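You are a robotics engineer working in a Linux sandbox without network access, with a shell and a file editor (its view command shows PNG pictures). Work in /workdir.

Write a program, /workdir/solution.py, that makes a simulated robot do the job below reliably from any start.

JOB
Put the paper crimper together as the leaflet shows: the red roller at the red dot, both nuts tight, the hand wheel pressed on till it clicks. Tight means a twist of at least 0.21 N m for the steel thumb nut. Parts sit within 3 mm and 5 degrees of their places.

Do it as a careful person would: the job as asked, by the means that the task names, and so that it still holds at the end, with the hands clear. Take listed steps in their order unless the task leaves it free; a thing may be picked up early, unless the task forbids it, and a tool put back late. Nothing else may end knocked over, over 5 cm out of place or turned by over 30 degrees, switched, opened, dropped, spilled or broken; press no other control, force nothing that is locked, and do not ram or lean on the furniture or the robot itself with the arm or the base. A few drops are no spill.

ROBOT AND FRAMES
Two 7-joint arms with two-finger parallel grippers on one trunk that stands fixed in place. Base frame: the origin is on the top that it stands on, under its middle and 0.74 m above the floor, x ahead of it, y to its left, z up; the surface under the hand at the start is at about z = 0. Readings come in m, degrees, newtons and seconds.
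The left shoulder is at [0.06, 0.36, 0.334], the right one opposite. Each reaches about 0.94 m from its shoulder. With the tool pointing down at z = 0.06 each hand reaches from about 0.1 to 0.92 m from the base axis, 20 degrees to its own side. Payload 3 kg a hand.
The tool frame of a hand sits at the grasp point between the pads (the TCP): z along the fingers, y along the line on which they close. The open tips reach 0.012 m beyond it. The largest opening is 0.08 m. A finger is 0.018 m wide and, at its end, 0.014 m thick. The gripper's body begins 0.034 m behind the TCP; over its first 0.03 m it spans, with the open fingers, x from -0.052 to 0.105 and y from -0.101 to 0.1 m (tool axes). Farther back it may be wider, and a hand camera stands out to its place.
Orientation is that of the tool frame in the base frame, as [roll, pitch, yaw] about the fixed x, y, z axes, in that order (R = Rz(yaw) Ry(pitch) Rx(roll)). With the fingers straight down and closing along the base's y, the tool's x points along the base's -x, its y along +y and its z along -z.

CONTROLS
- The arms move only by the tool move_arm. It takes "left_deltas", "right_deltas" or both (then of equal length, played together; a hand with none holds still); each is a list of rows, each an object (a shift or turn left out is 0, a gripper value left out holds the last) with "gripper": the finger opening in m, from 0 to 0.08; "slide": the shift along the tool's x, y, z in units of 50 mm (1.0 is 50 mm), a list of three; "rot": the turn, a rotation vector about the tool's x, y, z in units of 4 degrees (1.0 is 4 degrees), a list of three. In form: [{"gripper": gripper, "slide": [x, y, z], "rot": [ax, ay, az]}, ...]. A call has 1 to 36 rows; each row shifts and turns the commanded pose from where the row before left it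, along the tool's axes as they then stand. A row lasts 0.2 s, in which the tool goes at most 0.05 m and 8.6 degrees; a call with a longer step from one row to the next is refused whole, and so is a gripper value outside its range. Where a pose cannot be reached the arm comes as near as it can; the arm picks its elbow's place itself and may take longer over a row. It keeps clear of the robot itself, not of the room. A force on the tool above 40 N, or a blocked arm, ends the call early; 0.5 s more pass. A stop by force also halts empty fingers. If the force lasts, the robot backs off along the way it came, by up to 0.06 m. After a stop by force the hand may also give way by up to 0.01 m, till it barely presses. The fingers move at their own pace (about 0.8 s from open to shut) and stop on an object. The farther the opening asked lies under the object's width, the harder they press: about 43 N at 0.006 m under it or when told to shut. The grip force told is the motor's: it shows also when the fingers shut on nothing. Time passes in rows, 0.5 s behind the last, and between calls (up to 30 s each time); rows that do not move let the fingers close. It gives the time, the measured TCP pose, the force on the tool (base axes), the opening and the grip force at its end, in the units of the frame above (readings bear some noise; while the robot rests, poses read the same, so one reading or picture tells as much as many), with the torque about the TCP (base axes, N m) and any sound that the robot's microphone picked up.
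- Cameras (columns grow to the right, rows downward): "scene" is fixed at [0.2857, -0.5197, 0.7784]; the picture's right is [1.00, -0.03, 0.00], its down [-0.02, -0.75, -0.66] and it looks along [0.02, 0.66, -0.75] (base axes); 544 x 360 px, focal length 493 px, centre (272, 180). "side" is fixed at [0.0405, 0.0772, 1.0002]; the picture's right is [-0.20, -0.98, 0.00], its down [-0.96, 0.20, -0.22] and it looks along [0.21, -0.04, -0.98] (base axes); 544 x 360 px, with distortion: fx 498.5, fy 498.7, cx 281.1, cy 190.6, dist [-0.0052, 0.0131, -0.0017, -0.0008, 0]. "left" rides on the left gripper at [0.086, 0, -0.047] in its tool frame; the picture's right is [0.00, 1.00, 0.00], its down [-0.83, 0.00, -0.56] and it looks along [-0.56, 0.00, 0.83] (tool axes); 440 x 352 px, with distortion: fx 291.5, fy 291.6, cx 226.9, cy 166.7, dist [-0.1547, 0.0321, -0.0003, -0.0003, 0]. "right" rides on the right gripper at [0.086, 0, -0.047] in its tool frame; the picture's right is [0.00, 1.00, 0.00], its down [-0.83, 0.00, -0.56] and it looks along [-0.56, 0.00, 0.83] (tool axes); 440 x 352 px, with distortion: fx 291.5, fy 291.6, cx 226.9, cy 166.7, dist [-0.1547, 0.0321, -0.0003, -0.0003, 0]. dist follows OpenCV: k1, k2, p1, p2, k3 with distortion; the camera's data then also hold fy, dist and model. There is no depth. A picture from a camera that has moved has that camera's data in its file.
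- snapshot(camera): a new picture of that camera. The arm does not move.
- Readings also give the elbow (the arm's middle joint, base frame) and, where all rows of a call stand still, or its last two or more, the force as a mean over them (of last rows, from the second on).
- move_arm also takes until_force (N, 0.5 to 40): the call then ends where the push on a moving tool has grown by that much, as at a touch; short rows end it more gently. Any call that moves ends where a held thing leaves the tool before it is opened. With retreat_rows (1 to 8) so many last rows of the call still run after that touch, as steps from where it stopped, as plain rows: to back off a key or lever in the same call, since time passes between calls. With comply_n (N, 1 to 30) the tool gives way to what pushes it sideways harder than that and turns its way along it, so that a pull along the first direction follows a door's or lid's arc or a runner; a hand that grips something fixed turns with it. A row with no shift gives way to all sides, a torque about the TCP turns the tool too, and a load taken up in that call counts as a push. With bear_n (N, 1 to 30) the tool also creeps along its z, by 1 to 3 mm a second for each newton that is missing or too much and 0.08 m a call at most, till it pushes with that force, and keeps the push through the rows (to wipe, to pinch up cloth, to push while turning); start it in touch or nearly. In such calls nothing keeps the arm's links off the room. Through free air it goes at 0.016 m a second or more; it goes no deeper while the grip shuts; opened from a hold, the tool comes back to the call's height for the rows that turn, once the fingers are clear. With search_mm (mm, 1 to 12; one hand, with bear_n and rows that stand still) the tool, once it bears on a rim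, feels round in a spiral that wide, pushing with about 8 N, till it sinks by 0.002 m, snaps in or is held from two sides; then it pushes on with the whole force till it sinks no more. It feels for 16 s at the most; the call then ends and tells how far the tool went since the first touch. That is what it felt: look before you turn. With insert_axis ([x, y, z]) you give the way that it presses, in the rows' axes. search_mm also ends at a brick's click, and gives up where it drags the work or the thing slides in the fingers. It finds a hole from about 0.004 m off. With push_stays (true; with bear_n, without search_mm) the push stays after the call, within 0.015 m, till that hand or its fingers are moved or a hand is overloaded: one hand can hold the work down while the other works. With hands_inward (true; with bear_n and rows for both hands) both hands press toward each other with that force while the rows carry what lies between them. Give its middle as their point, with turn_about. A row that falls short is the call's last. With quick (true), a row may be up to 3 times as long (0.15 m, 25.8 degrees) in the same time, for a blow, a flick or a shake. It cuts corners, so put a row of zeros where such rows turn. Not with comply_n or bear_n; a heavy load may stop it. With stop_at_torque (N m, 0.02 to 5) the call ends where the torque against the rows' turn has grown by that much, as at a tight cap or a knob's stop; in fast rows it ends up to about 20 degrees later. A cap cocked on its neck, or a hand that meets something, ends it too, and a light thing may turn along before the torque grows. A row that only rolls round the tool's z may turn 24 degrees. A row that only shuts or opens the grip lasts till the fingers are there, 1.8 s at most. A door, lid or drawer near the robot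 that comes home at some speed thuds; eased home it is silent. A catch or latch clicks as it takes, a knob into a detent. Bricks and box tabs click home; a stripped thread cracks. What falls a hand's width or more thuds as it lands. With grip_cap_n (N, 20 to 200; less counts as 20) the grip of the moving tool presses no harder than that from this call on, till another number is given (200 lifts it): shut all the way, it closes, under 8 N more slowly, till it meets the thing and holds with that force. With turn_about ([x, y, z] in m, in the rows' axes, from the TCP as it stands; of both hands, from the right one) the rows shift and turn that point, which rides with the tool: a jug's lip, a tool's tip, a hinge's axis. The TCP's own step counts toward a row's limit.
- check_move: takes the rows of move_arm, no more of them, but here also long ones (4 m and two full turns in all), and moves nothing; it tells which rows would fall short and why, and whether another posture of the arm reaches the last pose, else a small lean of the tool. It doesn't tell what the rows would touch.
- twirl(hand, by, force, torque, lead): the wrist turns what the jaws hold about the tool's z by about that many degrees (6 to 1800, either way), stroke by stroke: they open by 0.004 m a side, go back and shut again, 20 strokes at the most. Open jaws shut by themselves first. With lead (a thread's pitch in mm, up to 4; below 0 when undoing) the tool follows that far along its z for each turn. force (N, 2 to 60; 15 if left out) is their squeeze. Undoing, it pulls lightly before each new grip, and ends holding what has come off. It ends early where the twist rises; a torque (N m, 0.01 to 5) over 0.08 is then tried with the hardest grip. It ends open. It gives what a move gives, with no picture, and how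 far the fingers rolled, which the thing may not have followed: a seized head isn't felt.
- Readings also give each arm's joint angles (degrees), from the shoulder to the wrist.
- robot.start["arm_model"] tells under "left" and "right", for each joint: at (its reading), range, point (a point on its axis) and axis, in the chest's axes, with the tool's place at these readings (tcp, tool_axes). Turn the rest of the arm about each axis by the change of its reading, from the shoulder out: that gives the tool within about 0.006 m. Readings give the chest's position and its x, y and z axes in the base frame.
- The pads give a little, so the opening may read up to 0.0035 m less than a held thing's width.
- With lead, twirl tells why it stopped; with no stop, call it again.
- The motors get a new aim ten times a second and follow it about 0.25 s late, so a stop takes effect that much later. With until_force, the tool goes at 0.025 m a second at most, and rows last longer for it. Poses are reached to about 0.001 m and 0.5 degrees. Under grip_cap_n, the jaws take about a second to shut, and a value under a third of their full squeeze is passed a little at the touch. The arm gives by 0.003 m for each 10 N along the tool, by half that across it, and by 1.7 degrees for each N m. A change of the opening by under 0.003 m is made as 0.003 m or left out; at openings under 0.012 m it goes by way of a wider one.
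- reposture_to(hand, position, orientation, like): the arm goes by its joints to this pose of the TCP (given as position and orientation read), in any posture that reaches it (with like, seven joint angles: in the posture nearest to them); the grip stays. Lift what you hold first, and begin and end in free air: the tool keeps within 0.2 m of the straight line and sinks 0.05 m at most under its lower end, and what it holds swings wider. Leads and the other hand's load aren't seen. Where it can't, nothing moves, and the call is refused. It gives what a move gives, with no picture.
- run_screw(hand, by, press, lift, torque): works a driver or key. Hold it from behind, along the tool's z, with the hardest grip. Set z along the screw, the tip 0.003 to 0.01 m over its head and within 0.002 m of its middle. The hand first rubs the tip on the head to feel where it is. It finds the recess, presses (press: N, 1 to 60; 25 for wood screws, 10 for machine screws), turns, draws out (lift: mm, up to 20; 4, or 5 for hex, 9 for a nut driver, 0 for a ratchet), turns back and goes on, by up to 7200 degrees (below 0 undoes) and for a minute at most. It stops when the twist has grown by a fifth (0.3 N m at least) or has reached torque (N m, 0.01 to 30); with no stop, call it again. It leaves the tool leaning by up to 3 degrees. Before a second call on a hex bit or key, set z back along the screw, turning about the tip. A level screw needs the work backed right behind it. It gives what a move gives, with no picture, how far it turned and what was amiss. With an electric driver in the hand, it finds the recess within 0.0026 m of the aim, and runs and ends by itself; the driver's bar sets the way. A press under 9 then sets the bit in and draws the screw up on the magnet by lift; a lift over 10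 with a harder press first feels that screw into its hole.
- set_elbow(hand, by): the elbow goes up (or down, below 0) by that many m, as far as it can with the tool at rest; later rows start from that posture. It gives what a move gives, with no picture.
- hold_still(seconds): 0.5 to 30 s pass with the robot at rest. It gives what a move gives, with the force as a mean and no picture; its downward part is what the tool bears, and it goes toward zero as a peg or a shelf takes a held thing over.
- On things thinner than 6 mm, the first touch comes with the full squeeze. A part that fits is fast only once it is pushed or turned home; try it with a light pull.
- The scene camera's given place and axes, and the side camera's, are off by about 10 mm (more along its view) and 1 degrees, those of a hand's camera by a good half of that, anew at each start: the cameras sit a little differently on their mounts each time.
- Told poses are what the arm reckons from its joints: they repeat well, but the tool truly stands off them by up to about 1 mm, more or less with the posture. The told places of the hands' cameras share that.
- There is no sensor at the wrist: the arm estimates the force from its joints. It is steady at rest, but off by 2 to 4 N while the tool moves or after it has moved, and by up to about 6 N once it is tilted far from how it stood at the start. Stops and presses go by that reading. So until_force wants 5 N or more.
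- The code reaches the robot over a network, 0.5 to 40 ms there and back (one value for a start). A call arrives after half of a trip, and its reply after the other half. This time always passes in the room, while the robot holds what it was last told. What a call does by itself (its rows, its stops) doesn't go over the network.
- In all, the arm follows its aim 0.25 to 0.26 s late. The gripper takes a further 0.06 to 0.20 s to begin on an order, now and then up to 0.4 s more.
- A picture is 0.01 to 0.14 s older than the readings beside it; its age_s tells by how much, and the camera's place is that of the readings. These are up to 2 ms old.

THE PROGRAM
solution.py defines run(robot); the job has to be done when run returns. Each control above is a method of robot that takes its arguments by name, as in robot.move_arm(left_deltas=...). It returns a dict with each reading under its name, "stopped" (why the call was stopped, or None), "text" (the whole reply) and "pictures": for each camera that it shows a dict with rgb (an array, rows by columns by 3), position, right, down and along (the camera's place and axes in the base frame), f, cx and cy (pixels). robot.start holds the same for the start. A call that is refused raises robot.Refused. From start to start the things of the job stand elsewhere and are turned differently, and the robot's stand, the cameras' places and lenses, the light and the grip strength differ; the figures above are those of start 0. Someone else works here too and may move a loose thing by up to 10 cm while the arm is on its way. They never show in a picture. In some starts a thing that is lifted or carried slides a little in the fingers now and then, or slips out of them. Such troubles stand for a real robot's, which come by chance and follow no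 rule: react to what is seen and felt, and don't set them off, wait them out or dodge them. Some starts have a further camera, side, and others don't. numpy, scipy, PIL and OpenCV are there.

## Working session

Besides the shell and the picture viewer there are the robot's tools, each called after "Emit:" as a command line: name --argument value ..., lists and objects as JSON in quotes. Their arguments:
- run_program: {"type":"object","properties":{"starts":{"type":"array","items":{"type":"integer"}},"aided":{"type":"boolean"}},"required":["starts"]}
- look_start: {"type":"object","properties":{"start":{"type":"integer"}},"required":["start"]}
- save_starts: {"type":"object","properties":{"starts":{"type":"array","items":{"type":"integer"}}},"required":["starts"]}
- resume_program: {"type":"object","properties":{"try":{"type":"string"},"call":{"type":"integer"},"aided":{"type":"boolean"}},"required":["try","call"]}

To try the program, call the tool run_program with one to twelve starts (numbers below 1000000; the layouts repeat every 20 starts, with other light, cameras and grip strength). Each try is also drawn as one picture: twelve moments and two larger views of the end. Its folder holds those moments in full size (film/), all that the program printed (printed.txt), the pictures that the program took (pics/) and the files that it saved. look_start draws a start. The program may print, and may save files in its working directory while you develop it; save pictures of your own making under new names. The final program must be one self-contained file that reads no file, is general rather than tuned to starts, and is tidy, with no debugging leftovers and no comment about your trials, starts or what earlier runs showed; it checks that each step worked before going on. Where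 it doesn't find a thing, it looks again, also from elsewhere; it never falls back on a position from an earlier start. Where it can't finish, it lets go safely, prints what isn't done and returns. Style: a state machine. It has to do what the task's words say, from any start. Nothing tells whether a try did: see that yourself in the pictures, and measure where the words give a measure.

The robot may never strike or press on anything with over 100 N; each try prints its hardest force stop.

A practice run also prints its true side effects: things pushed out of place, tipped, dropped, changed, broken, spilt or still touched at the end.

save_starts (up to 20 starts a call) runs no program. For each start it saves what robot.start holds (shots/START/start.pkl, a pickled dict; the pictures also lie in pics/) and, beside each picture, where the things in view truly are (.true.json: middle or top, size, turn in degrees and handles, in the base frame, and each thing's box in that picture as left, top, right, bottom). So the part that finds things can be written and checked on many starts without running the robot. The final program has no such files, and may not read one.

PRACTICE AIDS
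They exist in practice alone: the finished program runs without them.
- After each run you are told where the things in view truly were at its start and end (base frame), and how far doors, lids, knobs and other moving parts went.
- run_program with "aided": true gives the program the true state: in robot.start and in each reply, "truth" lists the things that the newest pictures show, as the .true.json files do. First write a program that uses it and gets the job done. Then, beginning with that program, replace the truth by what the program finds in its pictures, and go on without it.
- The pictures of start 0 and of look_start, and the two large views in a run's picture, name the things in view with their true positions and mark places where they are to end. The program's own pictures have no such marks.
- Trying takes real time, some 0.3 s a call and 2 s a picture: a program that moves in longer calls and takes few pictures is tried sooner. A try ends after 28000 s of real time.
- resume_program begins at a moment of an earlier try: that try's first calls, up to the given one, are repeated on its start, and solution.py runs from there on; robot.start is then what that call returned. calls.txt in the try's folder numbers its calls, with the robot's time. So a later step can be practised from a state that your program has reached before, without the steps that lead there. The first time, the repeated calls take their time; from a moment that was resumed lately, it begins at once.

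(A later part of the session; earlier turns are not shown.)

View /workdir/runs/053_start108/film.png

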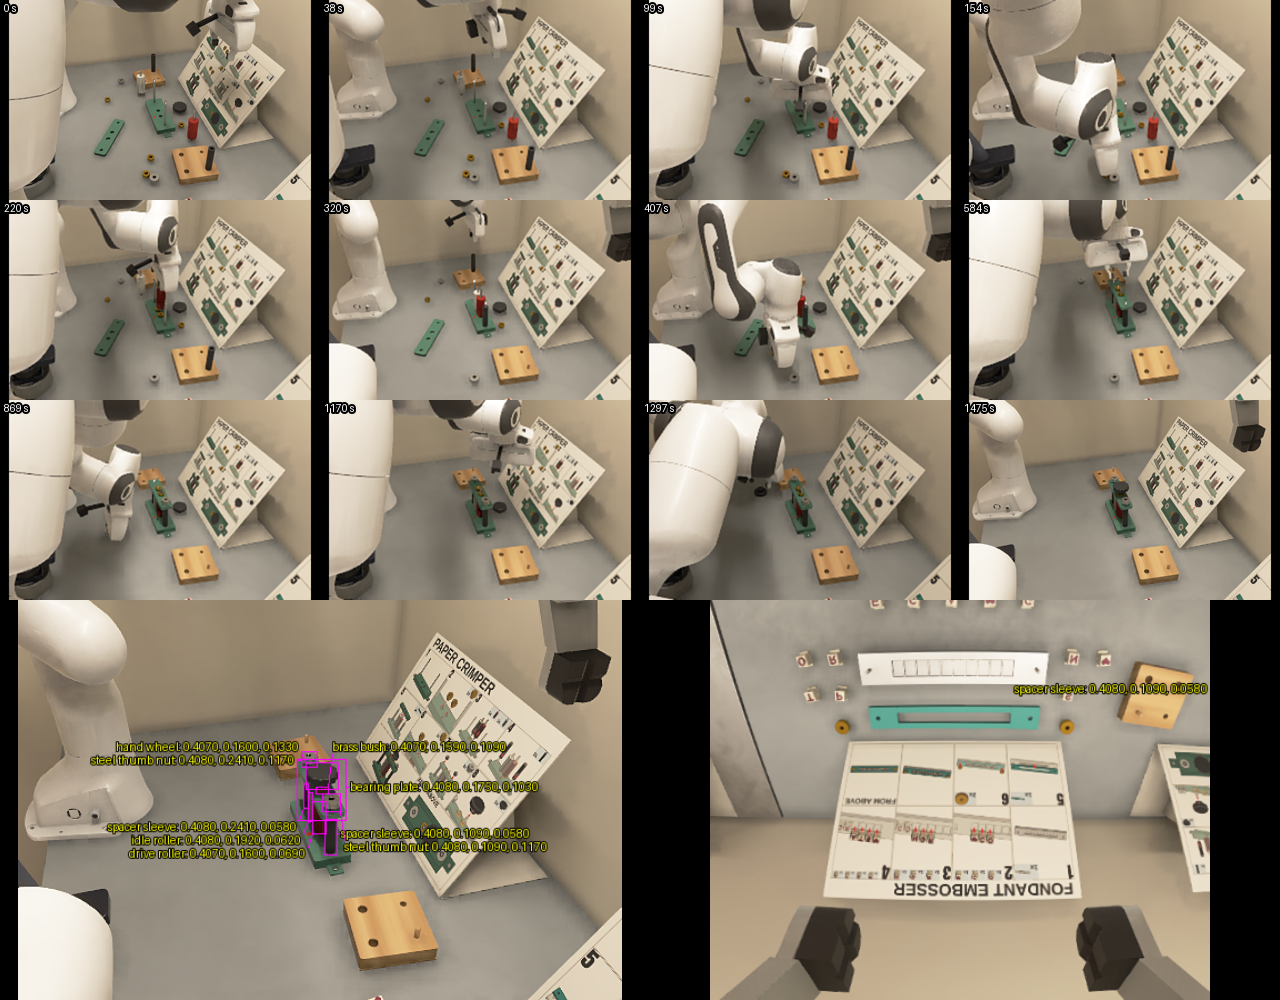

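```bash
cd /workdir && ls runs/053_start105 && cut -c1-260 runs/053_start105/calls.txt | sed -n 1,5p; wc -l runs/053_start105/calls.txt; cat src/45_arm.py src/60_travel.py
```

```text
calls.txt
film
film.png
pics
printed.txt
solution.py
1 2.6 s reposture_to
2 4.4 s reposture_to
3 5.1 s move_arm
4 6.0 s move_arm
5 6.0 s snapshot
787 runs/053_start105/calls.txt


class Setback(Exception):
    """A step did not go as planned."""


class Arm:
    """One arm with its hand and its camera."""

    def __init__(self, robot, name):
        start = robot.start
        self.robot, self.name = robot, name
        self.chain = Chain(start["arm_model"][name],
                           Pose(np.array(start["chest position"]), np.array(start["chest axes"]).T))
        self.mount = Mount()
        self.twin = None
        place, yaw, swivel = PARKING[name]
        self.parked = self.chain.posture(Pose(np.array(place), tool_axes(yaw)), swivel)
        self.parked_balls = self.chain.balls(self.parked)[1]
        self.home = self.chain.posture(Pose(np.array([0.36, place[1] / 3, 0.36]), DOWN), swivel)
        self.failed = []
        self.heard = ""
        self.take(start)

    def shuns(self, tool):
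        """Whether the arm has failed at about this pose before."""
        return any(distance < 15 * MM and angle < 14 for distance, angle in map(tool.apart, self.failed))

    def take(self, reply, asked=None):
        """Notes the readings. The next rows are reckoned from the measured place, and so make up for its error."""
        self.tool = Pose(np.array(reply[f"{self.name}_position"]),
                         Rotation.from_euler("xyz", reply[f"{self.name}_orientation"], degrees=True).as_matrix())
        self.q = np.array(reply[f"{self.name}_joint angles"])
        self.opening = reply[f"{self.name}_gripper_width"]
        self.moment = np.array(reply[f"{self.name}_moment"])
        self.stopped = reply.get("stopped")
        self.heard += str(reply.get("heard") or "")
        self.aim = Pose(self.tool.p, asked.R) if asked and asked.apart(self.tool)[1] < 1.0 else self.tool

    def rows(self, goal, stride, sweep=8.0):
        """The rows of a straight way to the goal."""
        distance, angle = self.aim.apart(goal)
        count = max(1, math.ceil(distance / stride), math.ceil(angle / sweep))
        way = [self.aim.toward(goal, i / count) for i in range(count + 1)]
        steps = [here.inverse() @ there for here, there in itertools.pairwise(way)]
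        return [{"slide": (step.p / 0.05).tolist(), "rot": (np.degrees(rotvec_of(step.R)) / 4).tolist()}
                for step in steps]

    def play(self, rows, asked=None, **options):
        self.take(self.robot.move_arm(**{f"{self.name}_deltas": rows}, **options), asked)

    def feel(self, goal, stride, sweep=8.0, **options):
        """Goes toward the goal till something stops the hand; tells whether something did."""
        rows = self.rows(goal, stride, sweep)
        for first in range(0, len(rows), 34):
            self.play(rows[first:first + 34] + [{}] * (first + 34 >= len(rows)), goal, **options)
            if self.stopped:
                return True
        return False

    def move(self, goal, stride=0.045, **options):
        """Goes to the goal, which must be free."""
        if self.feel(goal, stride, **options) or self.tool.apart(goal)[0] > 6 * MM:
            raise Setback(f"the {self.name} hand did not arrive ({self.stopped or 'it fell short'})")

    def rise(self, height):
        """Goes straight up from among things, gently."""
        if self.feel(self.aim.shifted(height * Z), 4 * MM, until_force=BUMP):
            raise Setback(f"the {self.name} hand does not get up ({self.stopped})")

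    def roll(self, angle, step):
        """Turns the hand about its own axis. Its place is not corrected, so it may be holding something fixed."""
        count = 1 + int(abs(angle) / step)
        rows = [{"rot": [0.0, 0.0, angle / count / 4]}] * count
        self.play([*rows, {}], Pose(self.aim.p, self.aim.R @ about(Z, angle)))

    def grip(self, opening):
        self.play([{"gripper": float(np.clip(opening, 0.0, 0.08))}], self.aim, grip_cap_n=200)

    def twirl(self, turns, pitch, torque, opening):
        """Screws on what is between the jaws, then opens them and rolls the wrist back to where it was.

        Gives the turns made, and whether something stopped them.
        """
        wrist = self.q[6]
        reply = self.robot.twirl(hand=self.name, by=360 * turns, lead=pitch / MM, torque=torque)
        self.take(reply)
        self.grip(opening)
        self.roll((wrist - self.q[6]) * np.sign(self.chain.axes[6] @ self.chain.tool.axis), 15)
        return abs(reply.get("fingers rolled", 0.0)) / 360, bool(reply.get("stopped"))

    def swing_to(self, q, goal=None):
        """Goes by the joints to a posture, or to the goal in the posture nearest to it; tells whether it got there.

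        A swing that is too wide for the controller is made in halves.
        """
        goal = goal or self.chain.forward(q)[0]
        try:
            self.take(self.robot.reposture_to(hand=self.name, position=goal.p.tolist(),
                                              orientation=roll_pitch_yaw(goal.R), like=q.tolist()))
        except self.robot.Refused:
            half = (q - self.q) / 2
            return (np.abs(half).max() > 12 and self.swing_to(q - half)
                    and np.abs(q - self.q).max() < 1.5 * np.abs(half).max() and self.swing_to(q, goal))
        if self.stopped:
            raise Setback(f"the {self.name} arm was stopped on its way ({self.stopped})")
        return True

    def glide(self, goal):
        """Goes straight to the goal if the controller can follow all the way, and tells whether it can."""
        if self.aim.apart(goal)[0] > 3 * MM:
            if not self.can_reach(goal):
                return False
            self.move(goal)
        return True

    def look(self):
        picture = self.robot.snapshot(camera=self.name)["pictures"][self.name]
        return View(picture, self.mount, self.tool, self.opening)

    def can_reach(self, goal):
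        """Asks the controller whether the hand would get to the goal in a straight line."""
        reply = self.robot.check_move(**{f"{self.name}_deltas": self.rows(goal, 0.03)})
        return not any("fall short" in key for key in reply)


# ---------------------------------------------------------------- travelling

def room_at(arm, q, load, around):
    """The least room around the arm, its hand and its load in a posture."""
    tool = arm.chain.forward(q)[0]
    return min(around.hand_gap(tool), around.finger_gap(tool, arm.opening), around.load_gap(tool.place(load)),
               2 * around.arm_gap(arm, q) + 8 * MM)


def way_is_clear(arm, postures, load, around, room):
    """Whether straight joint motions through these postures have that room, or as much as at the two ends."""
    gaps = [room_at(arm, q, load, around) for start, end in itertools.pairwise(postures)
            for q in np.linspace(start, end, 2 + round(np.abs(end - start).max() / 7))]
    return min(gaps) >= min(room, gaps[0] - 2 * MM, gaps[-1] - 2 * MM)


def stages(chain, postures, load, depth=4):
    """The postures, with more between them wherever a straight joint motion would make the hand sink or stray.

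    At these the elbow is opened till the hand is at the travelling level.
    """
    way = postures[:1]
    for start, end in itertools.pairwise(postures):
        tools = [chain.forward(q)[0] for q in np.linspace(start, end, 9)]
        sinks = min(lowest(tool, load) for tool in tools[1:-1]) < TRAVEL_LEVEL - 0.012
        if depth and (sinks or np.linalg.norm(tools[4].p - (tools[0].p + tools[-1].p) / 2) > 0.12):
            options = (start + end) / 2 + np.outer(range(35), (0, 0, 0, -2, 0, 1, 0))
            middle = next((q for q in options if chain.room_to_limits(q) > 1
                           and lowest(chain.forward(q)[0], load) > TRAVEL_LEVEL), options[0])
            way += stages(chain, [start, middle, end], load, depth - 1)[1:]
        else:
            way.append(end)
    return way


def way_out(tool, load, extra, inward):
    """Three poses: over tool at the travelling level, higher by extra, and then further in toward the open middle."""
    high = raised(tool, load, TRAVEL_LEVEL + extra)
    across = (OPEN_MIDDLE - tool.p) * (1, 1, 0)
    return [raised(tool, load, TRAVEL_LEVEL), high, high.shifted(min(inward, flat(across)) * unit(across))]


def climb(arm, around, load):
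    """Where something closely overhangs the hand, rises past it by feel, and draws back a little where it is met."""
    boxes = np.vstack([finger_boxes(round(arm.opening, 4)), HAND])
    for _ in range(4):
        if not (around.overhang(arm.aim, boxes, 4 * MM)
                and arm.feel(raised(arm.aim, load, TRAVEL_LEVEL), 0.01, until_force=BUMP) and "force" in arm.stopped):
            return
        arm.feel(arm.aim.shifted(-4 * MM * arm.aim.axis - 5 * MM * Z), 3 * MM, until_force=BUMP)
    raise Setback(f"the {arm.name} hand is caught under something")


def travel(arm, goal, q, around, load=NO_POINTS):
    """Rises, and swings over the bench to above the goal, whose joint angles are q."""
    climb(arm, around, load)
    for room, homes, (extra, inward) in itertools.product((12 * MM, 5 * MM), ([], [arm.home]), DETOURS):
        out, back = way_out(arm.aim, load, extra, inward), way_out(goal, load, extra, inward)
        leaving, coming = arm.chain.follow(arm.q, out, -20), arm.chain.follow(q, back, 0)
        if not (leaving and coming):
            continue
        way = stages(arm.chain, [leaving[-1], *homes, coming[-1]], load)
        if not (way_is_clear(arm, leaving + way + coming[::-1], load, around, room) and all(map(arm.glide, out[1:]))):
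            continue
        if np.abs(arm.q - leaving[-1]).max() > 8:
            way = stages(arm.chain, [arm.q, *homes, coming[-1]], load)
            if not way_is_clear(arm, way, load, around, room):
                continue
        if all(map(arm.swing_to, way[1:-1])) and arm.swing_to(way[-1], back[2]) and arm.glide(back[1]):
            return
    arm.failed.append(goal)
    raise Setback(f"the {arm.name} arm finds no clear way")


def descend(arm, stance, height):
    """Comes straight down to that height over a stance, if the controller can follow and nothing is in the way."""
    goal = stance.tool.shifted(height * Z)
    if not arm.can_reach(stance.tool) or arm.tool.p[2] > goal.p[2] and arm.feel(goal, 0.03, until_force=BUMP):
        arm.failed.append(stance.tool)
        raise Setback(f"the {arm.name} hand does not get down ({arm.stopped or 'it would fall short'})")
```

```bash
cd /workdir && ls runs/053_start108/pics | tail -8; ls runs/053_start108/film; ls runs/053_start105/pics | wc -l; cat runs/053_start105/calls.txt | sed -n 60,260p | awk '{printf "%s:%s:%s ", $1,$2,$4} END {print ""}'
```

```text
724_right.json
724_right.png
728_right.json
728_right.png
731_right.json
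731_right.png
746_right.json
746_right.png
00_0s.png
01_38s.png
02_99s.png
03_154s.png
04_220s.png
05_320s.png
06_407s.png
07_584s.png
08_869s.png
09_1170s.png
10_1297s.png
11_1475s.png
368
60:122.4:move_arm 61:122.4:snapshot 62:122.6:check_move 63:128.1:move_arm 64:128.1:snapshot 65:129.4:move_arm 66:130.8:move_arm 67:131.8:move_arm 68:133.8:move_arm 69:133.8:check_move 70:135.3:move_arm 71:137.2:reposture_to 72:137.2:check_move 73:143.2:move_arm 74:144.3:move_arm 75:147.7:move_arm 76:148.6:move_arm 77:151.7:move_arm 78:151.7:snapshot 79:152.1:check_move 80:153.4:move_arm 81:155.1:reposture_to 82:156.0:move_arm 83:156.0:snapshot 84:156.1:check_move 85:158.2:move_arm 86:158.2:snapshot 87:159.2:move_arm 88:162.1:move_arm 89:163.2:move_arm 90:165.1:move_arm 91:165.1:check_move 92:166.6:move_arm 93:168.5:reposture_to 94:168.5:check_move 95:174.9:move_arm 96:176.0:move_arm 97:176.1:check_move 98:177.4:move_arm 99:177.5:check_move 100:178.4:move_arm 101:180.1:reposture_to 102:180.1:check_move 103:186.4:move_arm 104:186.5:check_move 105:187.8:move_arm 106:190.2:reposture_to 107:190.2:check_move 108:196.3:move_arm 109:196.4:check_move 110:197.8:move_arm 111:200.1:reposture_to 112:200.1:check_move 113:206.3:move_arm 114:206.4:check_move 115:207.7:move_arm 116:210.1:reposture_to 117:210.1:check_move 118:216.2:move_arm 119:216.3:check_move 120:217.6:move_arm 121:219.3:reposture_to 122:220.9:reposture_to 123:222.4:move_arm 124:223.3:move_arm 125:223.3:snapshot 126:225.0:move_arm 127:225.0:snapshot 128:226.5:move_arm 129:226.5:snapshot 130:229.6:move_arm 131:229.6:snapshot 132:231.1:move_arm 133:231.1:snapshot 134:232.8:move_arm 135:232.8:snapshot 136:235.9:move_arm 137:235.9:snapshot 138:238.0:move_arm 139:238.0:snapshot 140:240.1:move_arm 141:240.1:snapshot 142:272.0:reposture_to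 143:272.0:check_move 144:275.1:move_arm 145:275.1:snapshot 146:275.1:check_move 147:276.2:move_arm 148:279.0:reposture_to 149:279.0:check_move 150:282.1:move_arm 151:282.1:snapshot 152:282.1:check_move 153:283.2:move_arm 154:286.1:reposture_to 155:286.1:check_move 156:287.6:move_arm 157:287.6:snapshot 158:297.2:check_move 159:298.1:move_arm 160:299.4:reposture_to 161:300.6:reposture_to 162:301.8:move_arm 163:301.8:snapshot 164:301.9:check_move 165:306.9:move_arm 166:306.9:snapshot 167:308.0:move_arm 168:310.3:move_arm 169:311.4:move_arm 170:313.5:move_arm 171:313.6:check_move 172:314.9:move_arm 173:320.1:reposture_to 174:320.1:check_move 175:325.7:move_arm 176:326.8:move_arm 177:328.9:move_arm 178:335.8:move_arm 179:336.9:move_arm 180:341.1:move_arm 181:341.1:snapshot 182:343.6:check_move 183:344.7:move_arm 184:346.4:reposture_to 185:346.4:check_move 186:350.2:move_arm 187:350.2:snapshot 188:350.2:check_move 189:351.3:move_arm 190:354.1:reposture_to 191:354.1:check_move 192:357.9:move_arm 193:357.9:snapshot 194:357.9:check_move 195:359.0:move_arm 196:361.9:reposture_to 197:361.9:check_move 198:365.6:move_arm 199:365.6:snapshot 200:372.8:check_move 201:373.9:move_arm 202:375.8:reposture_to 203:376.5:move_arm 204:376.5:snapshot 205:376.6:check_move 206:382.3:move_arm 207:382.3:snapshot 208:383.5:move_arm 209:386.0:move_arm 210:387.6:move_arm 211:389.7:move_arm 212:389.7:check_move 213:391.2:move_arm 214:392.6:reposture_to 215:394.0:reposture_to 216:396.1:reposture_to 217:396.1:check_move 218:402.4:move_arm 219:406.6:move_arm 220:407.5:move_arm 221:411.2:move_arm 222:411.4:check_move 223:412.7:move_arm 224:414.9:reposture_to 225:417.1:reposture_to 226:417.1:check_move 227:417.1:snapshot 228:420.0:reposture_to 229:420.0:check_move 230:420.9:move_arm 231:420.9:snapshot 232:423.8:reposture_to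 233:423.8:check_move 234:423.8:snapshot 235:427.1:reposture_to 236:428.0:move_arm 237:428.0:snapshot 238:428.1:check_move 239:430.1:move_arm 240:430.1:snapshot 241:431.4:move_arm 242:433.7:move_arm 243:435.0:move_arm 244:437.1:move_arm 245:437.1:check_move 246:438.6:move_arm 247:440.6:reposture_to 248:440.6:check_move 249:443.4:move_arm 250:444.5:move_arm 251:448.7:move_arm 252:465.8:move_arm 253:466.8:move_arm 254:483.7:move_arm 255:484.8:move_arm 256:496.4:move_arm 257:496.4:snapshot 258:497.6:move_arm 259:497.6:snapshot 260:497.8:check_move 
```

View /workdir/runs/053_start105/film.png

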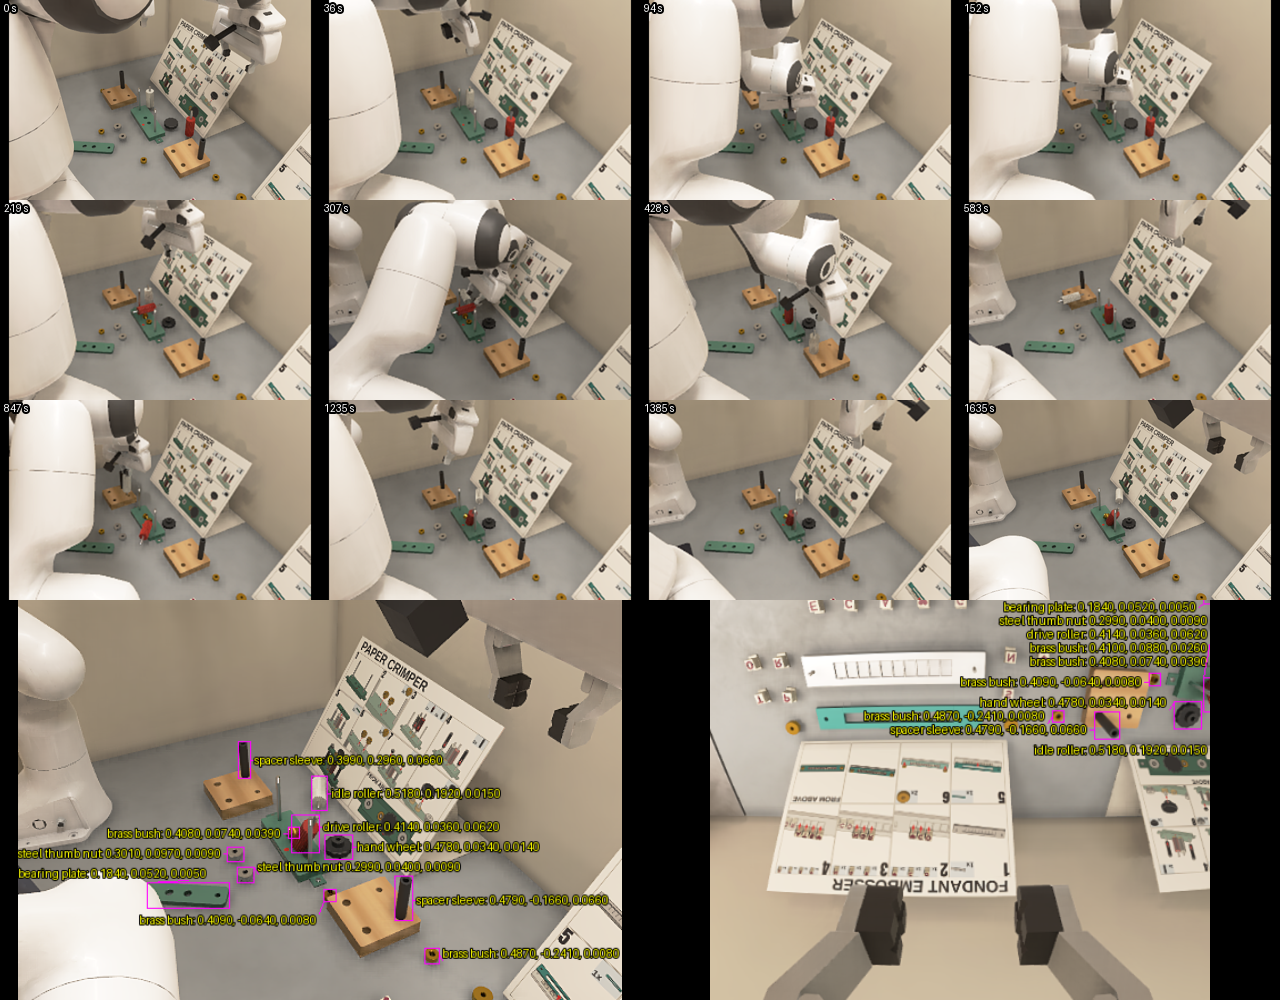

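```bash
cd /workdir && cat dev.py; cat lg.sh; ls runs/053_start108/pics | tail -40 | grep png | tr '\n' ' '; cp solution.py v/sol_053.py
```

```text
# ================================================================ development hooks
import pickle, time, os, traceback
np.set_printoptions(precision=1, suppress=True, linewidth=200)
LOG=open('log.txt','w'); T0=time.time(); VIEWS=[]; CUR={'state':'','truth':None,'n':0}
def log(*a): print(f'[{time.time()-T0:.0f}s c{CUR["n"]}]',*a,file=LOG,flush=True)
TN={BUSH:'brass bush',NUT:'steel thumb nut',WHEEL:'hand wheel',SLEEVE:'spacer sleeve',DRIVE:'drive roller',IDLER:'idle roller',PLATE:'bearing plate',BLOCK:'parts block'}
def desc(t): return f"{t.shape.name}{t.pose.p*1e3} t{t.tilt:.0f} s{t.score:.2f}"
def true_of(t):
    c=[x for x in (CUR['truth'] or []) if x['name']==TN.get(t.shape)]
    return min(c,key=lambda x:np.linalg.norm(x['centre']-t.pose.p)) if c else None
LIMIT=1200; P0=time.process_time()
def watch():
    if time.process_time()-P0>LIMIT: log('WATCHDOG'); raise RuntimeError('watchdog')
_plan_move=plan_move
def plan_move(*a,**k):
    watch(); return _plan_move(*a,**k)
class Spy:
    def __init__(s,r): s.r=r; s.start=r.start; s.Refused=r.Refused
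    def __getattr__(s,n):
        def f(**k):
            CUR['n']+=1; watch()
            try: r=getattr(s.r,n)(**k)
            except s.r.Refused as e: log('   REFUSED',n,e); raise
            if n=='snapshot': CUR['truth']=r.get('truth'); CUR['pic']=r['pictures'][k['camera']]
            elif n=='check_move':
                if any('fall short' in q for q in r): log('   check',r['text'][:200])
            else:
                h=k.get('hand') or ('left' if 'left_deltas' in k else 'right')
                o={a:b for a,b in k.items() if a in('until_force','search_mm','stop_at_torque','torque')}
                log('    ',n[:5],h[0],np.array(r[h+'_position'])*1e3,'w%.1f'%(r[h+'_gripper_width']*1e3),'F',r[h+'_force'],o or '',(r.get('stopped') or '')[:110].replace('stopped in ',''),r.get('heard') or '',r.get('fingers rolled') or '')
            return r
        return f
_look=Arm.look
def look(self):
    v=_look(self); j=CUR['job']
    VIEWS.append(dict(tag=CUR['state'],truth=CUR['truth'],hand=self.name,pic=dict(CUR['pic'],rgb=np.asarray(CUR['pic']['rgb'],np.uint8)),p=self.tool.p,R=self.tool.R,w=self.opening,q=self.q,n=CUR['n'],
        err=self.mount.error,grey=self.mount.grey,things=[(t.shape.name,t.pose.p,t.pose.R,t.fixed) for t in j.bench.things],
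        held=j.held and (j.held.shape.name,j.hold.pose.p,j.hold.pose.R)))
    return v
Arm.look=look
_check=Bench.check
def check(self,views):
    before={t:t.pose for t in self.things}; g=_check(self,views)
    for t in g:
        x=true_of(t); log('  GONE',desc(t),x and (x['centre'],x['tilt']))
    return g
Bench.check=check
def snap_state(j):
    b=j.bench
    return dict(things=[(t.shape.name,t.pose.p,t.pose.R,t.fixed,t.score,t.inspected) for t in b.things],clutter=b.clutter,walls=b.walls,dot=b.dot_seen,arm=j.arm.name,n=CUR['n'],
      mounts={a.name:(a.mount.error,a.mount.grey) for a in (j.left,j.right)},failed={a.name:[(p.p,p.R) for p in a.failed] for a in (j.left,j.right)})
STATES=[]; COUNT={}
def wrap_state(name):
    f=getattr(Job,name)
    def g(self):
        CUR['state']=name; CUR['job']=self; log(name); t=time.time()
        if name=='choose': STATES.append(snap_state(self))
        if name==globals().get('STOP_AT'): return None
        COUNT[name]=COUNT.get(name,0)+1
        if globals().get('FAULTS',{}).get(name)==COUNT[name]:
            if name=='press': self.back_off(self.let_go())
            log('  INJECTED'); raise Setback('injected')
        try: r=f(self)
        except Setback as e: log('  SETBACK',e); raise
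        if name in('begin','survey','inspect'):
            log('  walls',self.bench.walls*1e3,'dot',self.bench.dot_seen,'base',self.bench.base.pose.p*1e3,'%.1f'%bearing(self.bench.base.pose.R[:,0]),'; '.join(desc(t) for t in self.bench.loose()))
        if name=='choose' and r!=self.finish and self.errand:
            p=self.plan; yp=lambda s:f"yaw{bearing(np.cross(Z,s.tool.R[:,1])*-1):.0f} pit{math.degrees(math.asin(np.clip(-s.tool.R[2,0],-1,1))):.0f} o{s.opening*1e3:.0f} c{s.cost:.1f}"
            log(f"  PLAN {time.time()-t:.0f}s",p.arm.name,desc(p.thing),'->',self.errand.seat and (self.errand.seat.label,self.errand.seat.x) or f"table{p.put.thing.p*1e3} t{angle_between(p.put.thing.axis,Z):.0f}",f"cost {p.cost:.1f} hold",p.hold.pose.p*1e3,'|',yp(p.pick),'|',yp(p.put))
        if name=='approach' and (x:=true_of(self.plan.thing)): log('  err',(self.plan.thing.pose.p-x['centre'])*1e3)
        if name=='carry' and globals().get('SLID'):
            v=self.arm.look(); x=true_of(self.held)
            if x: log('  slid',(x['centre']-self.held.pose.p)@self.arm.tool.R*1e3,'tilt',x['tilt'],'%.1f'%self.held.tilt)
        if name=='insert' and self.held: log('  over seat',(self.held.pose.p-self.plan.put.thing.p)*1e3)
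        if name=='verify' and (x:=true_of(self.plan.thing)): log('  true seat',(x['centre']-self.plan.thing.pose.p)*1e3,x['tilt'])
        return r
    g.__name__=name; setattr(Job,name,g)
for n in 'begin survey inspect choose approach grasp carry lay insert screw tighten press release verify recover give_up finish'.split(): wrap_state(n)
_seating=seating
def seating(thing,views,others):
    r=_seating(thing,views,others)
    if CUR['state']!='survey' or (r<.3)==(thing in others): log('  seating %.2f'%r,desc(thing),len(views))
    return r
_tw=Job.twists
def twists(self):
    for r in _tw(self): log('  twist %.2f'%r); yield r
Job.twists=twists
_sag=sag
def sag(t,v):
    r=_sag(t,v); x=true_of(t); log('  sag %.1f'%(r*1e3),x and (x['centre']-t.pose.p)*1e3); return r
SHAPES={s.name:s for s in (BASE,PLATE,BLOCK,LEAFLET,BUSH,NUT,WHEEL,SLEEVE,DRIVE,IDLER,PEG)}
def restore(j,st):
    b=j.bench; b.things=[Thing(SHAPES[n],Pose(p,R),f,s,i) for n,p,R,f,s,i in st['things']]; b.base=b.things[0]
    b.clutter,b.walls,b.dot_seen=st['clutter'],st['walls'],st['dot']; j.arm=getattr(j,st['arm'])
    L=[t for t in b.things if t.shape is LEAFLET]
    if len(L)<2: L.append(next_easel(L[0],b.base)); b.things.append(L[1])
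    b.backdrop=Surroundings(np.vstack([t.skin for t in L]),b.walls)
    for a in (j.left,j.right):
        a.mount.correct(st['mounts'][a.name][0]); a.mount.grey=st['mounts'][a.name][1]; a.failed=[Pose(*x) for x in st['failed'][a.name]]
def run(robot):
    import builtins; out=[]
    global print
    try:
        if globals().get('RESUME'):
            st=[s for s in pickle.load(open(f'/workdir/runs/{RESUME[0]}/states.pkl','rb')) if s['n']==RESUME[1]][0]
            s0=pickle.load(open('/workdir/shots/0/start.pkl','rb')); robot.start=dict(s0,**robot.hold_still(seconds=0.5)); CUR['n']=RESUME[1]+1
            j=Job(Spy(robot)); restore(j,st); j.begin=j.choose
            if len(RESUME)>2:
                b=j.bench; b.things.remove(min(b.loose(),key=lambda t:np.linalg.norm(t.pose.p[:2]*1e3-RESUME[2]))); j.begin=j.survey
        else: j=Job(Spy(robot))
        j.run()
    finally:
        pickle.dump(VIEWS,open('views.pkl','wb')); pickle.dump(STATES,open('states.pkl','wb')); log('END cpu %.0f'%(time.process_time()-P0))
#!/bin/sh
# short log of a run
grep -v "^\[[0-9]*s c[0-9]*\]      " runs/$1/log.txt | grep -v "\] \(choose\|approach\|grasp\|carry\|insert\|release\|verify\|recover\|lay\)$" | sed 's/  */ /g; s/\[ /[/g; s/ t0 / /g; s/\([0-9]\)\. /\1 /g; s/\.\]/]/g' | cut -c1-${2:-170}
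676_right.png 678_right.png 680_right.png 682_right.png 684_right.png 687_right.png 690_right.png 693_right.png 708_right.png 710_right.png 712_right.png 714_right.png 716_right.png 718_right.png 720_right.png 722_right.png 724_right.png 728_right.png 731_right.png 746_right.png 
```

```bash
cd /workdir && cat src/40_kin.py src/50_room.py src/55_plan.py
```

```text
# ---------------------------------------------------------------- the arms

# Balls that cover an arm, as (along the link, along its joint's axis, 0, radius):
# three behind the tool, seven back from the wrist, three at the elbow, eight from the shoulder.
LINKS = MM * np.array([(-160, 0, 0, 50), (-200, 0, 0, 50), (-250, 0, 0, 50),
                       (0, 0, 0, 55), (0, -75, 0, 58), (-60, -85, 0, 42), (-120, -75, 0, 45), (-180, -35, 0, 55),
                       (-250, 0, 0, 62), (-320, 0, 0, 62), (0, -55, 0, 62), (0, 0, 0, 62), (0, 55, 0, 62),
                       (100, 0, 0, 64), (170, 0, 0, 64), (240, 0, 0, 64), (0, -65, 0, 68), (0, 65, 0, 68),
                       (-100, 0, 0, 75), (-200, 0, 0, 70), (-300, 0, 0, 85)])


class Chain:
    """The joints of one arm: where its links are, and which angles reach a pose."""

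    def __init__(self, model, chest):
        self.rest = np.array(model["at"], float)
        self.low, self.high = np.array(model["range"], float).T
        self.middle = (self.low + self.high) / 2
        self.points = chest.place(model["point"])
        self.axes = unit(np.array(model["axis"], float) @ chest.R.T)
        self.tool = Pose(chest.place(model["tcp"]),
                         Rotation.from_matrix(chest.R @ np.array(model["tool_axes"]).T).as_matrix())
        self.lines = np.dstack([np.c_[self.points, np.ones(7)], np.c_[self.axes, np.zeros(7)]])
        self.twists = np.zeros((7, 4, 4))
        self.twists[:, :3] = np.dstack([np.cross(np.eye(3), self.axes[:, None]), np.cross(self.points, self.axes)])

    def forward(self, q):
        """The tool's pose, with a point on each joint's axis and that axis."""
        angles = np.radians(q - self.rest)[:, None, None]
        turns = np.eye(4) + np.sin(angles) * self.twists + (1 - np.cos(angles)) * (self.twists @ self.twists)
        frames = np.array(list(itertools.accumulate(turns, np.matmul)))[:, :3]
        lines = frames @ self.lines
        return Pose(frames[-1, :, 3], frames[-1, :, :3]) @ self.tool, lines[..., 0], lines[..., 1]

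    def reach(self, q, goal, free=slice(None)):
        """The least change of the free joints that brings the tool to goal, or None."""
        q = np.array(q, float)
        for _ in range(12):
            tool, points, axes = self.forward(q)
            error = np.concatenate([goal.p - tool.p, rotvec_of(goal.R @ tool.R.T)])
            if np.abs(error).max() < 3e-4:
                return q
            (a, b, c), (x, y, z) = axes.T, (tool.p - points).T
            J = np.array([b * z - c * y, c * x - a * z, a * y - b * x, a, b, c])[:, free]
            step = np.degrees(J.T @ np.linalg.solve(J @ J.T + 1e-4 * np.eye(6), error))
            q[free] += step * min(1.0, 25.0 / np.abs(step).max())
        return None

    def room_to_limits(self, q):
        return min((q - self.low).min(), (self.high - q).min())

    def follow(self, q, poses, margin):
        """The postures that go through some poses from q on, if all keep that margin to the joints' limits."""
        way = []
        for pose in poses:
            q = self.reach(q, pose)
            if q is None or self.room_to_limits(q) < margin:
                return None
            way.append(q)
        return way

    def posture(self, goal, swivel):
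        """The elbow-up posture for goal with the third joint at swivel, or None."""
        shoulder = self.points[0]
        azimuth = bearing(goal.p - 0.2 * goal.axis - shoulder) * np.sign(self.axes[0, 2])
        q = np.array([azimuth - swivel, 0.0, swivel, 130.0, 0.0, 50.0, 0.0])
        tool, _, axes = self.forward(q)
        q[6] = math.degrees(rotvec_of(swing(goal.axis, tool.axis) @ goal.R @ tool.R.T) @ axes[6])
        q = self.reach(q, goal, [0, 1, 3, 4, 5, 6])
        if q is not None:
            q[6] = self.middle[6] + wrap(q[6] - self.middle[6])
        return q

    def balls(self, q):
        """The tool's pose, and balls (x, y, z, radius) that cover the arm."""
        tool, points, axes = self.forward(q)
        shoulder, elbow, wrist = points[[0, 3, 5]]
        upper, along = axes[2] * np.sign(axes[2] @ (elbow - shoulder)), axes[4] * np.sign(axes[4] @ (wrist - elbow))
        balls = LINKS.copy()
        balls[:, :3] = (np.repeat([tool.p, wrist, elbow, shoulder], (3, 7, 3, 8), 0)
                        + LINKS[:, :1] * np.repeat([tool.axis, along, along, upper, Z], (3, 7, 3, 5, 3), 0)
                        + LINKS[:, 1:2] * np.repeat([axes[5], axes[3], axes[1]], (10, 3, 8), 0))
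        return tool, balls


# ---------------------------------------------------------------- keeping clear

HAND = MM * np.array([((-24, -103, -65), (24, 103, -34)), ((-33, -103, -110), (33, 103, -65)),
                      ((-25, -106, -145), (25, 100, -100)), ((-45, -45, -210), (45, 45, -100)),
                      ((-53, -17, -80), (-24, 17, -38)), ((20, -6, -100), (80, 6, -60)),
                      ((66, -14, -78), (108, 14, -40))], float)
HAND_CORNERS = np.vstack([box_corners(box) for box in HAND])
TIP_CORNERS = box_corners(finger_boxes(0.0)[0])
STAND = np.array([(0, 0, 0.03, 0.075), (0, 0, 0.09, 0.085)] + [(0, 0, z, 0.03) for z in np.arange(0.18, 1.0, 0.04)])
OUTER_LINKS = 13
FAR = 20 * MM           # gaps are told up to this
VOXEL = 1.25 * MM


def box_gap(boxes, columns, radii=0.0):
    """The least distance between some boxes and some balls, whose middles are given as columns."""
    beyond = np.maximum(np.maximum(boxes[:, 0, :, None] - columns, columns - boxes[:, 1, :, None]), 0)
    return (np.sqrt((beyond * beyond).sum(1)) - radii).min(initial=1.0)


@cache
def hand_field():
    """The distances to the hand on a grid around it, with the grid's first corner."""
    low, high = HAND_CORNERS.min(0) - FAR - VOXEL, HAND_CORNERS.max(0) + FAR + 2 * VOXEL
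    ticks = np.ix_(*(np.arange(a, b, VOXEL, np.float32) for a, b in zip(low, high)))
    squares = (sum(np.float32(tick - tick.clip(a, b)) ** 2 for tick, a, b in zip(ticks, *box)) for box in HAND)
    return np.sqrt(reduce(np.minimum, squares)), low


def ball_gap(balls, others):
    return (cdist(balls[:, :3], others[:, :3]) - balls[:, 3:] - others[:, 3]).min()


def hand_to_balls(tool, balls):
    return box_gap(HAND, tool.local(balls[:, :3]).T, balls[:, 3])


def shortfall(room, least, ample):
    """A cost that is 0 with ample room, 3 with the least that will do, and endless below."""
    return math.inf if room < least else 3 * max(0.0, (ample - room) / (ample - least)) ** 2


def lowest(tool, load):
    """The height of the lowest point of a hand and its load."""
    return tool.place(np.vstack([HAND_CORNERS, TIP_CORNERS, load]))[:, 2].min()


def raised(tool, load, level):
    """The pose straight above tool at which hand and load are all above that level."""
    return tool.shifted(max(0.0, level - lowest(tool, load)) * Z)


class Surroundings:
    """All that an arm must keep clear of: the table, the walls, things and the rest of the robot.

    The backdrop is the part of it that never changes.
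    """

    def __init__(self, points, walls, backdrop=None):
        self.points, self.walls = points, walls
        self.backdrop = backdrop or self
        self.patches, self.hints = {}, {}

    @cached_property
    def tree(self):
        return cKDTree(self.points, balanced_tree=False, compact_nodes=False)

    @cached_property
    def columns(self):
        return np.ascontiguousarray(self.points.T)

    def bounds_gap(self, points, radii=0.0):
        return min((points[:, 2] - radii).min(), ((self.walls - points[:, :2]).min(1) - radii).min())

    def patch(self, place, reach, thinning=1):
        """As columns, the points within reach of a place, and some more."""
        key = (reach, thinning, *(round(value / 0.02) for value in place.tolist()))
        if key not in self.patches:
            points = self.points[::thinning]
            near = cdist([0.02 * np.array(key[2:])], points)[0] < reach + FAR + 0.018
            self.patches[key] = np.ascontiguousarray(points[near].T)
        return self.patches[key]

    def finger_gap(self, tool, opening):
        columns = self.patch(tool.p - 0.02 * tool.axis, round(opening / 2 + 0.04, 2))
        columns = tool.R.T @ columns - (tool.p @ tool.R)[:, None]
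        return min(FAR, box_gap(finger_boxes(round(opening, 4)), columns.compress(abs(columns[0]) < 0.011 + FAR, 1)))

    def hand_gap(self, tool, thinning=1):
        distances, corner = hand_field()
        cells = tool.R.T / VOXEL @ self.patch(tool.p - 0.1 * tool.axis, 0.13, thinning)
        cells -= ((tool.p @ tool.R + corner) / VOXEL - 0.5)[:, None]
        gap = distances.take(np.ravel_multi_index(cells.astype(int), distances.shape, "clip")).min(initial=FAR)
        return gap if thinning > 1 else min(gap, self.bounds_gap(tool.place(HAND_CORNERS)))

    def overhang(self, tool, boxes, margin):
        """Whether some boxes in a tool's frame would come within margin of anything as they rise straight up."""
        (x, y, z), up = self.columns, tool.R[2, :, None] + 1e-9
        for box in boxes + np.array([[-margin], [margin]]):
            middle, half = tool.place(box.mean(0)), np.abs(tool.R) @ (box[1] - box[0]) / 2
            over = (z > middle[2] - half[2]) & (abs(x - middle[0]) < half[0]) & (abs(y - middle[1]) < half[1])
            rises = (tool.local(self.points[over]).T - box[:, :, None]) / up
            if (rises.min(0).max(0, initial=5 * MM) < rises.max(0).min(0)).any():
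                return True
        return False

    def load_gap(self, points):
        """The room around a thing that is carried."""
        return self.tree.query(points[::3], distance_upper_bound=0.05)[0].min(initial=1.0)

    def arm_gap(self, arm, q):
        """The room around an arm's links, and between that arm and the rest of the robot."""
        tool, balls = arm.chain.balls(q)
        links, own = balls[:OUTER_LINKS], balls[OUTER_LINKS:]
        twin = arm.twin.parked_balls
        to_robot = min(ball_gap(links, STAND), ball_gap(links, twin), hand_to_balls(tool, twin))
        return min((self.tree.query(links[:, :3], distance_upper_bound=0.1)[0] - links[:, 3]).min(),
                   self.bounds_gap(links[:, :3], links[:, 3]), (to_robot - ROBOT_GAP) / 2,
                   ball_gap(links[:5], own), hand_to_balls(tool, own), hand_to_balls(tool, STAND) - 4 * MM)

    def posture(self, arm, tool, swivel, least=4 * MM):
        """The cost of a pose for an arm that has to rise from there, and its joint angles."""
        chain, q = arm.chain, arm.chain.posture(tool, swivel)
        if q is None or q[3] < STRETCHED or chain.room_to_limits(q) < 3:
            return math.inf, None
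        rise = np.clip(TRAVEL_LEVEL + 2 * DRIVE.half - tool.p[2], 0.0, TRAVEL_LEVEL)
        shares = (0, 0.4, 0.7, 1) if q[3] > FOLDED else (0, 1)
        way = chain.follow(q, [tool.shifted(share * rise * Z) for share in shares], 1.5)
        if way is None:
            return math.inf, None
        strain = abs(swivel) / 150 + max(0, 60 - q[3]) / 40 + max(0, abs(q[6] - chain.middle[6]) - 100) / 80
        return (strain + shortfall(min(self.arm_gap(arm, step) for step in way), least, 30 * MM)
                + shortfall(min(map(chain.room_to_limits, way)), 1.5, 20)), q

    def hint(self, arm, tool):
        """A hopeful guess of that cost and the best swivel, the same for all poses near this one."""
        key = (arm.name, *(round(value) for value in (tool.p / 0.025).tolist() + (tool.axis * 7).tolist()))
        hints = self.backdrop.hints
        if key not in hints:
            sample = Pose(0.025 * np.array(key[1:4]), swing(-Z, np.array(key[4:], float)) @ DOWN)
            hints[key] = (math.inf, 0)
            for swivel in SWIVELS:
                if abs(swivel) / 150 < hints[key][0]:
                    hints[key] = min(hints[key], (self.backdrop.posture(arm, sample, swivel, -8 * MM)[0], swivel))
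        return hints[key]


# ---------------------------------------------------------------- choosing a grasp

# Where a round part may be held: the height and the radius of a band in mm, and a cost.
BANDS = {BUSH: [(3.5, 10.4, 0), (1, 10.4, 1)], NUT: [(3.5, 13.7, 0), (1, 13.7, 1)],
         WHEEL: [(7.5, 25.5, 0), (4, 25.5, 1)], SLEEVE: [(33, 8.8, 0), (23, 8.8, 0.5)],
         DRIVE: [(44, 4, 0), (19, 15, 1), (7, 15, 1.3)], IDLER: [(46, 4, 0), (26, 15, 1), (14, 15, 1.3)]}
# Where between the pads it may lie: how far toward the tips and how far across them in mm, and a cost.
SPOTS = [(depth, aside, depth / 15 + abs(aside) / 4 + (depth > 9) * 0.5)
         for depth in (3, 6, 8.5, 10.5) for aside in (0, -3.5, 3.5)]
SLIGHT = 0.15           # a gain in cost that is not worth a search


@dataclass
class Hold:
    """A way to hold a thing: its pose in the tool frame, and those of its poses on the bench that look alike.

    The shutting fingers draw it to their middle by sway, and may then stand off its width by play.
    """

    pose: Pose
    width: float
    starts: "Goals"
    cost: float
    sway: float = 0.0
    play: float = 3 * MM


class Goals:
    """Poses that a thing may have, each given with a cost."""

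    def __init__(self, pairs):
        self.poses = [pose for pose, _ in pairs]
        self.costs = np.array([cost for _, cost in pairs])
        self.heights = np.array([pose.p[2] for pose in self.poses])
        self.ups = np.array([pose.R[2] for pose in self.poses]).reshape(-1, 3)

    def candidates(self, hold, around, sway=0.0):
        """Those of the poses at which the hand stays off the table, cheapest first; a leaning hand costs."""
        grasp = hold.pose.shifted(sway * Y).inverse()
        room = self.heights + np.minimum((self.ups @ grasp.place(TIP_CORNERS).T).min(1) - 1.2 * MM,
                                         (self.ups @ grasp.place(HAND_CORNERS).T).min(1) - 2.5 * MM)
        costs = self.costs + np.degrees(np.arccos(np.clip(-self.ups @ grasp.axis, -1, 1))) / 45
        return [Candidate(self.poses[i], grasp, hold.width + 2 * abs(sway), around, costs[i])
                for i in np.argsort(costs.round(3), kind="stable") if room[i] > 0]


@dataclass
class Candidate:
    """A thing's pose and the hand's pose in its frame. The room around them is worked out when asked for."""

    thing: Pose
    grasp: Pose
    width: float
    around: Surroundings
    cost: float

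    @cached_property
    def tool(self):
        return self.thing @ self.grasp

    @cached_property
    def fingers(self):
        """The cost of opening the fingers here, and how far they are best opened."""
        options = []
        for cost, gap in ((0.0, 7 * MM), (0.4, 4 * MM), (1.2, 2 * MM)):
            opening = min(max(self.width + 2 * gap, 14 * MM), 0.08)
            room = self.around.finger_gap(self.tool, opening)
            options.append((cost + shortfall(room, 1.2 * MM, 5 * MM) / 2, opening))
            if options[-1][0] < 0.4:
                break
        return min(options)

    @cached_property
    def crowding(self):
        """The cost of what is near the hand and its fingers."""
        if self.around.hand_gap(self.tool, thinning=13) < 2.5 * MM:
            return math.inf
        cost = shortfall(self.around.hand_gap(self.tool), 2.5 * MM, 14 * MM)
        return cost + self.fingers[0] if cost < math.inf else cost

    @cached_property
    def open_above(self):
        return not (self.around.overhang(self.tool, finger_boxes(round(self.fingers[1], 4)), 0.8 * MM)
                    or self.around.overhang(self.tool, HAND, 1.6 * MM))


@dataclass
class Stance:
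    """An arm with a thing in a certain pose: how far its hand opens there, its joint angles and their cost."""

    thing: Pose
    tool: Pose
    opening: float
    q: np.ndarray
    cost: float


@dataclass
class Plan:
    """How one arm takes a thing and where it puts it."""

    thing: Thing
    arm: Arm
    hold: Hold
    pick: Stance
    put: Stance
    cost: float


def upright(thing):
    return thing.tilt < 3


def around_the_axis(place, tilt=0.0, step=10, cost=0.0):
    """The poses at a place that lean by tilt, toward all sides, each with that cost."""
    return [(Pose(place, about(Z, yaw) @ about(Y, tilt)), cost) for yaw in range(0, 360, step)]


def plate_holds(thing):
    """The ways to hold the plate across its width, with the fingertips just over its underside."""
    starts = Goals([(Pose(thing.pose.p, thing.pose.R @ about(Z, yaw)), 0.0) for yaw in (0, 180)])
    holds = []
    for along, pitch in itertools.product(range(-65, 66, 13), range(-40, 25, 5)):
        R = tool_axes(0, pitch)
        height = 1.5 * MM - thing.shape.half - (TIP_CORNERS @ R[2]).min()
        holds.append(Hold(Pose(np.array([along * MM, 0, height]), R).inverse(), 2 * thing.shape.boxes[0, 1, 1],
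                          starts, abs(along) / 40 + abs(pitch) / 30))
    return holds


def round_holds(thing):
    """The ways to hold a round part square to its axis."""
    shape, pose = thing.shape, thing.pose
    if abs(pose.axis[2]) > 0.998:
        tilt = round(thing.tilt / 180) * 180
        leans = [(tilt, Goals(around_the_axis(pose.p, tilt)))]
    else:
        ends = [pose.axis, -pose.axis] if shape in (SLEEVE, IDLER) and thing.tilt > 60 else [pose.axis]
        leans = [(side * angle_between(axis, Z), bearing(side * axis)) for axis in ends for side in (1, -1)]
        leans = [(lean, Goals([(Pose(pose.p, about(Z, yaw) @ about(Y, lean)), 0.0)])) for lean, yaw in leans]
    holds = []
    for pitch, (lean, starts) in itertools.product(range(-64, 33, 8 if upright(thing) else 4), leans):
        R = tool_axes(0, pitch).T @ about(Y, lean)
        holds += [Hold(Pose((depth * Z + aside * X - height * R[:, 2]) * MM, R), 2 * radius * MM, starts, extra + cost)
                  for (height, radius, extra), (depth, aside, cost) in itertools.product(BANDS[shape], SPOTS)
                  if radius > 5 or abs(wrap(lean + pitch)) < 20]
    return holds


def square_holds(thing):
    """The ways to hold a thing so that its pose in the hand is known."""
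    return round_holds(thing) if thing.shape.is_round else plate_holds(thing)


def straight_holds(thing):
    """The square holds that have the thing's axis on the tool's."""
    return [hold for hold in square_holds(thing) if hold.pose.axis[2] < -0.999 and abs(hold.pose.p[0]) < MM]


def rough_holds(thing):
    """The ways to get hold of a thing that is hemmed in; it may shift as the fingers shut."""
    shape, holds = thing.shape, []
    start = Pose(thing.pose.p, about(Z, bearing(thing.pose.axis)) @ about(Y, thing.tilt))
    starts = Goals([(start, 0.0)])
    if shape in (DRIVE, IDLER) and abs(thing.tilt - 90) < 10:
        _, _, bottom, top, _ = shape.rounds[1]
        for pitch, side in itertools.product(range(-30, 21, 10), (90, -90)):
            R = tool_axes(bearing(start.axis) + side, pitch).T @ start.R
            holds.append(Hold(Pose(18 * MM * Z - (bottom + top) / 2 * R[:, 2], R), top - bottom, starts, 1.0))
    if shape.is_small and abs(start.axis[2]) < 0.998:
        for pitch, yaw in itertools.product(range(-40, 21, 10), range(0, 360, 10)):
            R = tool_axes(yaw, pitch).T @ start.R
            across = shape.skin @ R[1]
            middle = (across.max() + across.min()) / 2
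            holds += [Hold(Pose((depth * Z + aside * X) * MM - middle * Y, R), np.ptp(across), starts, cost,
                           play=9 * MM) for depth, aside, cost in SPOTS]
    elif not (shape.is_round and upright(thing)):
        holds += [replace(hold, cost=hold.cost + 1, sway=side * min(0.02, 0.035 - hold.width / 2))
                  for hold in square_holds(thing) if hold.cost < 2 for side in (1, -1)]
    return holds


def best_stance(arm, candidates, limit=math.inf):
    """The cheapest of the candidates that the arm reaches and can rise from, if it costs under limit."""
    best = None
    for option in candidates:
        if option.cost >= limit:
            break
        cost = option.cost + option.crowding
        if cost >= limit:
            continue
        guess, swivel = option.around.hint(arm, option.tool)
        if cost + guess >= limit or arm.shuns(option.tool) or not option.open_above:
            continue
        effort, q = option.around.posture(arm, option.tool, swivel)
        if cost + effort < limit:
            best, limit = Stance(option.thing, option.tool, option.fingers[1], q, cost + effort), cost + effort - SLIGHT
    return best


def plan_move(thing, holds, goals, arms, around, limit=DEAR, enough=0.0):
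    """The best plan to take a thing and bring it to one of the goals, or None; arms maps each arm to a cost.

    With goals None, only the taking is planned. The search ends with the first plan that is good enough.
    """
    options = []
    for hold in holds if goals is None or goals.poses else ():
        picks = hold.starts.candidates(hold, around, hold.sway) if hold.cost < limit else []
        puts = goals.candidates(hold, around) if goals and picks else []
        if picks and (puts or not goals):
            options.append((hold.cost + picks[0].cost + (puts[0].cost if goals else 0.0), hold, picks, puts))
    best = None
    for least, hold, picks, puts in sorted(options, key=lambda option: option[0]):
        if least >= limit or best and limit < least + enough:
            break
        if box_gap(HAND, hold.pose.place(thing.shape.skin).T) < 3 * MM:
            continue
        if hold.sway:
            picks = [pick for pick in picks if around.load_gap(thing.skin - hold.sway * pick.tool.R[:, 1]) > 2 * MM]
        for arm, extra in arms.items():
            pick = best_stance(arm, picks, limit - extra - hold.cost - (puts[0].cost if goals else 0.0))
            if pick is None:
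                continue
            cost = hold.cost + extra + pick.cost
            put = best_stance(arm, puts, limit - cost)
            if put or not goals:
                best = Plan(thing, arm, hold, pick, put, cost + (put.cost if put else 0.0))
                limit = best.cost - SLIGHT
    return best
```

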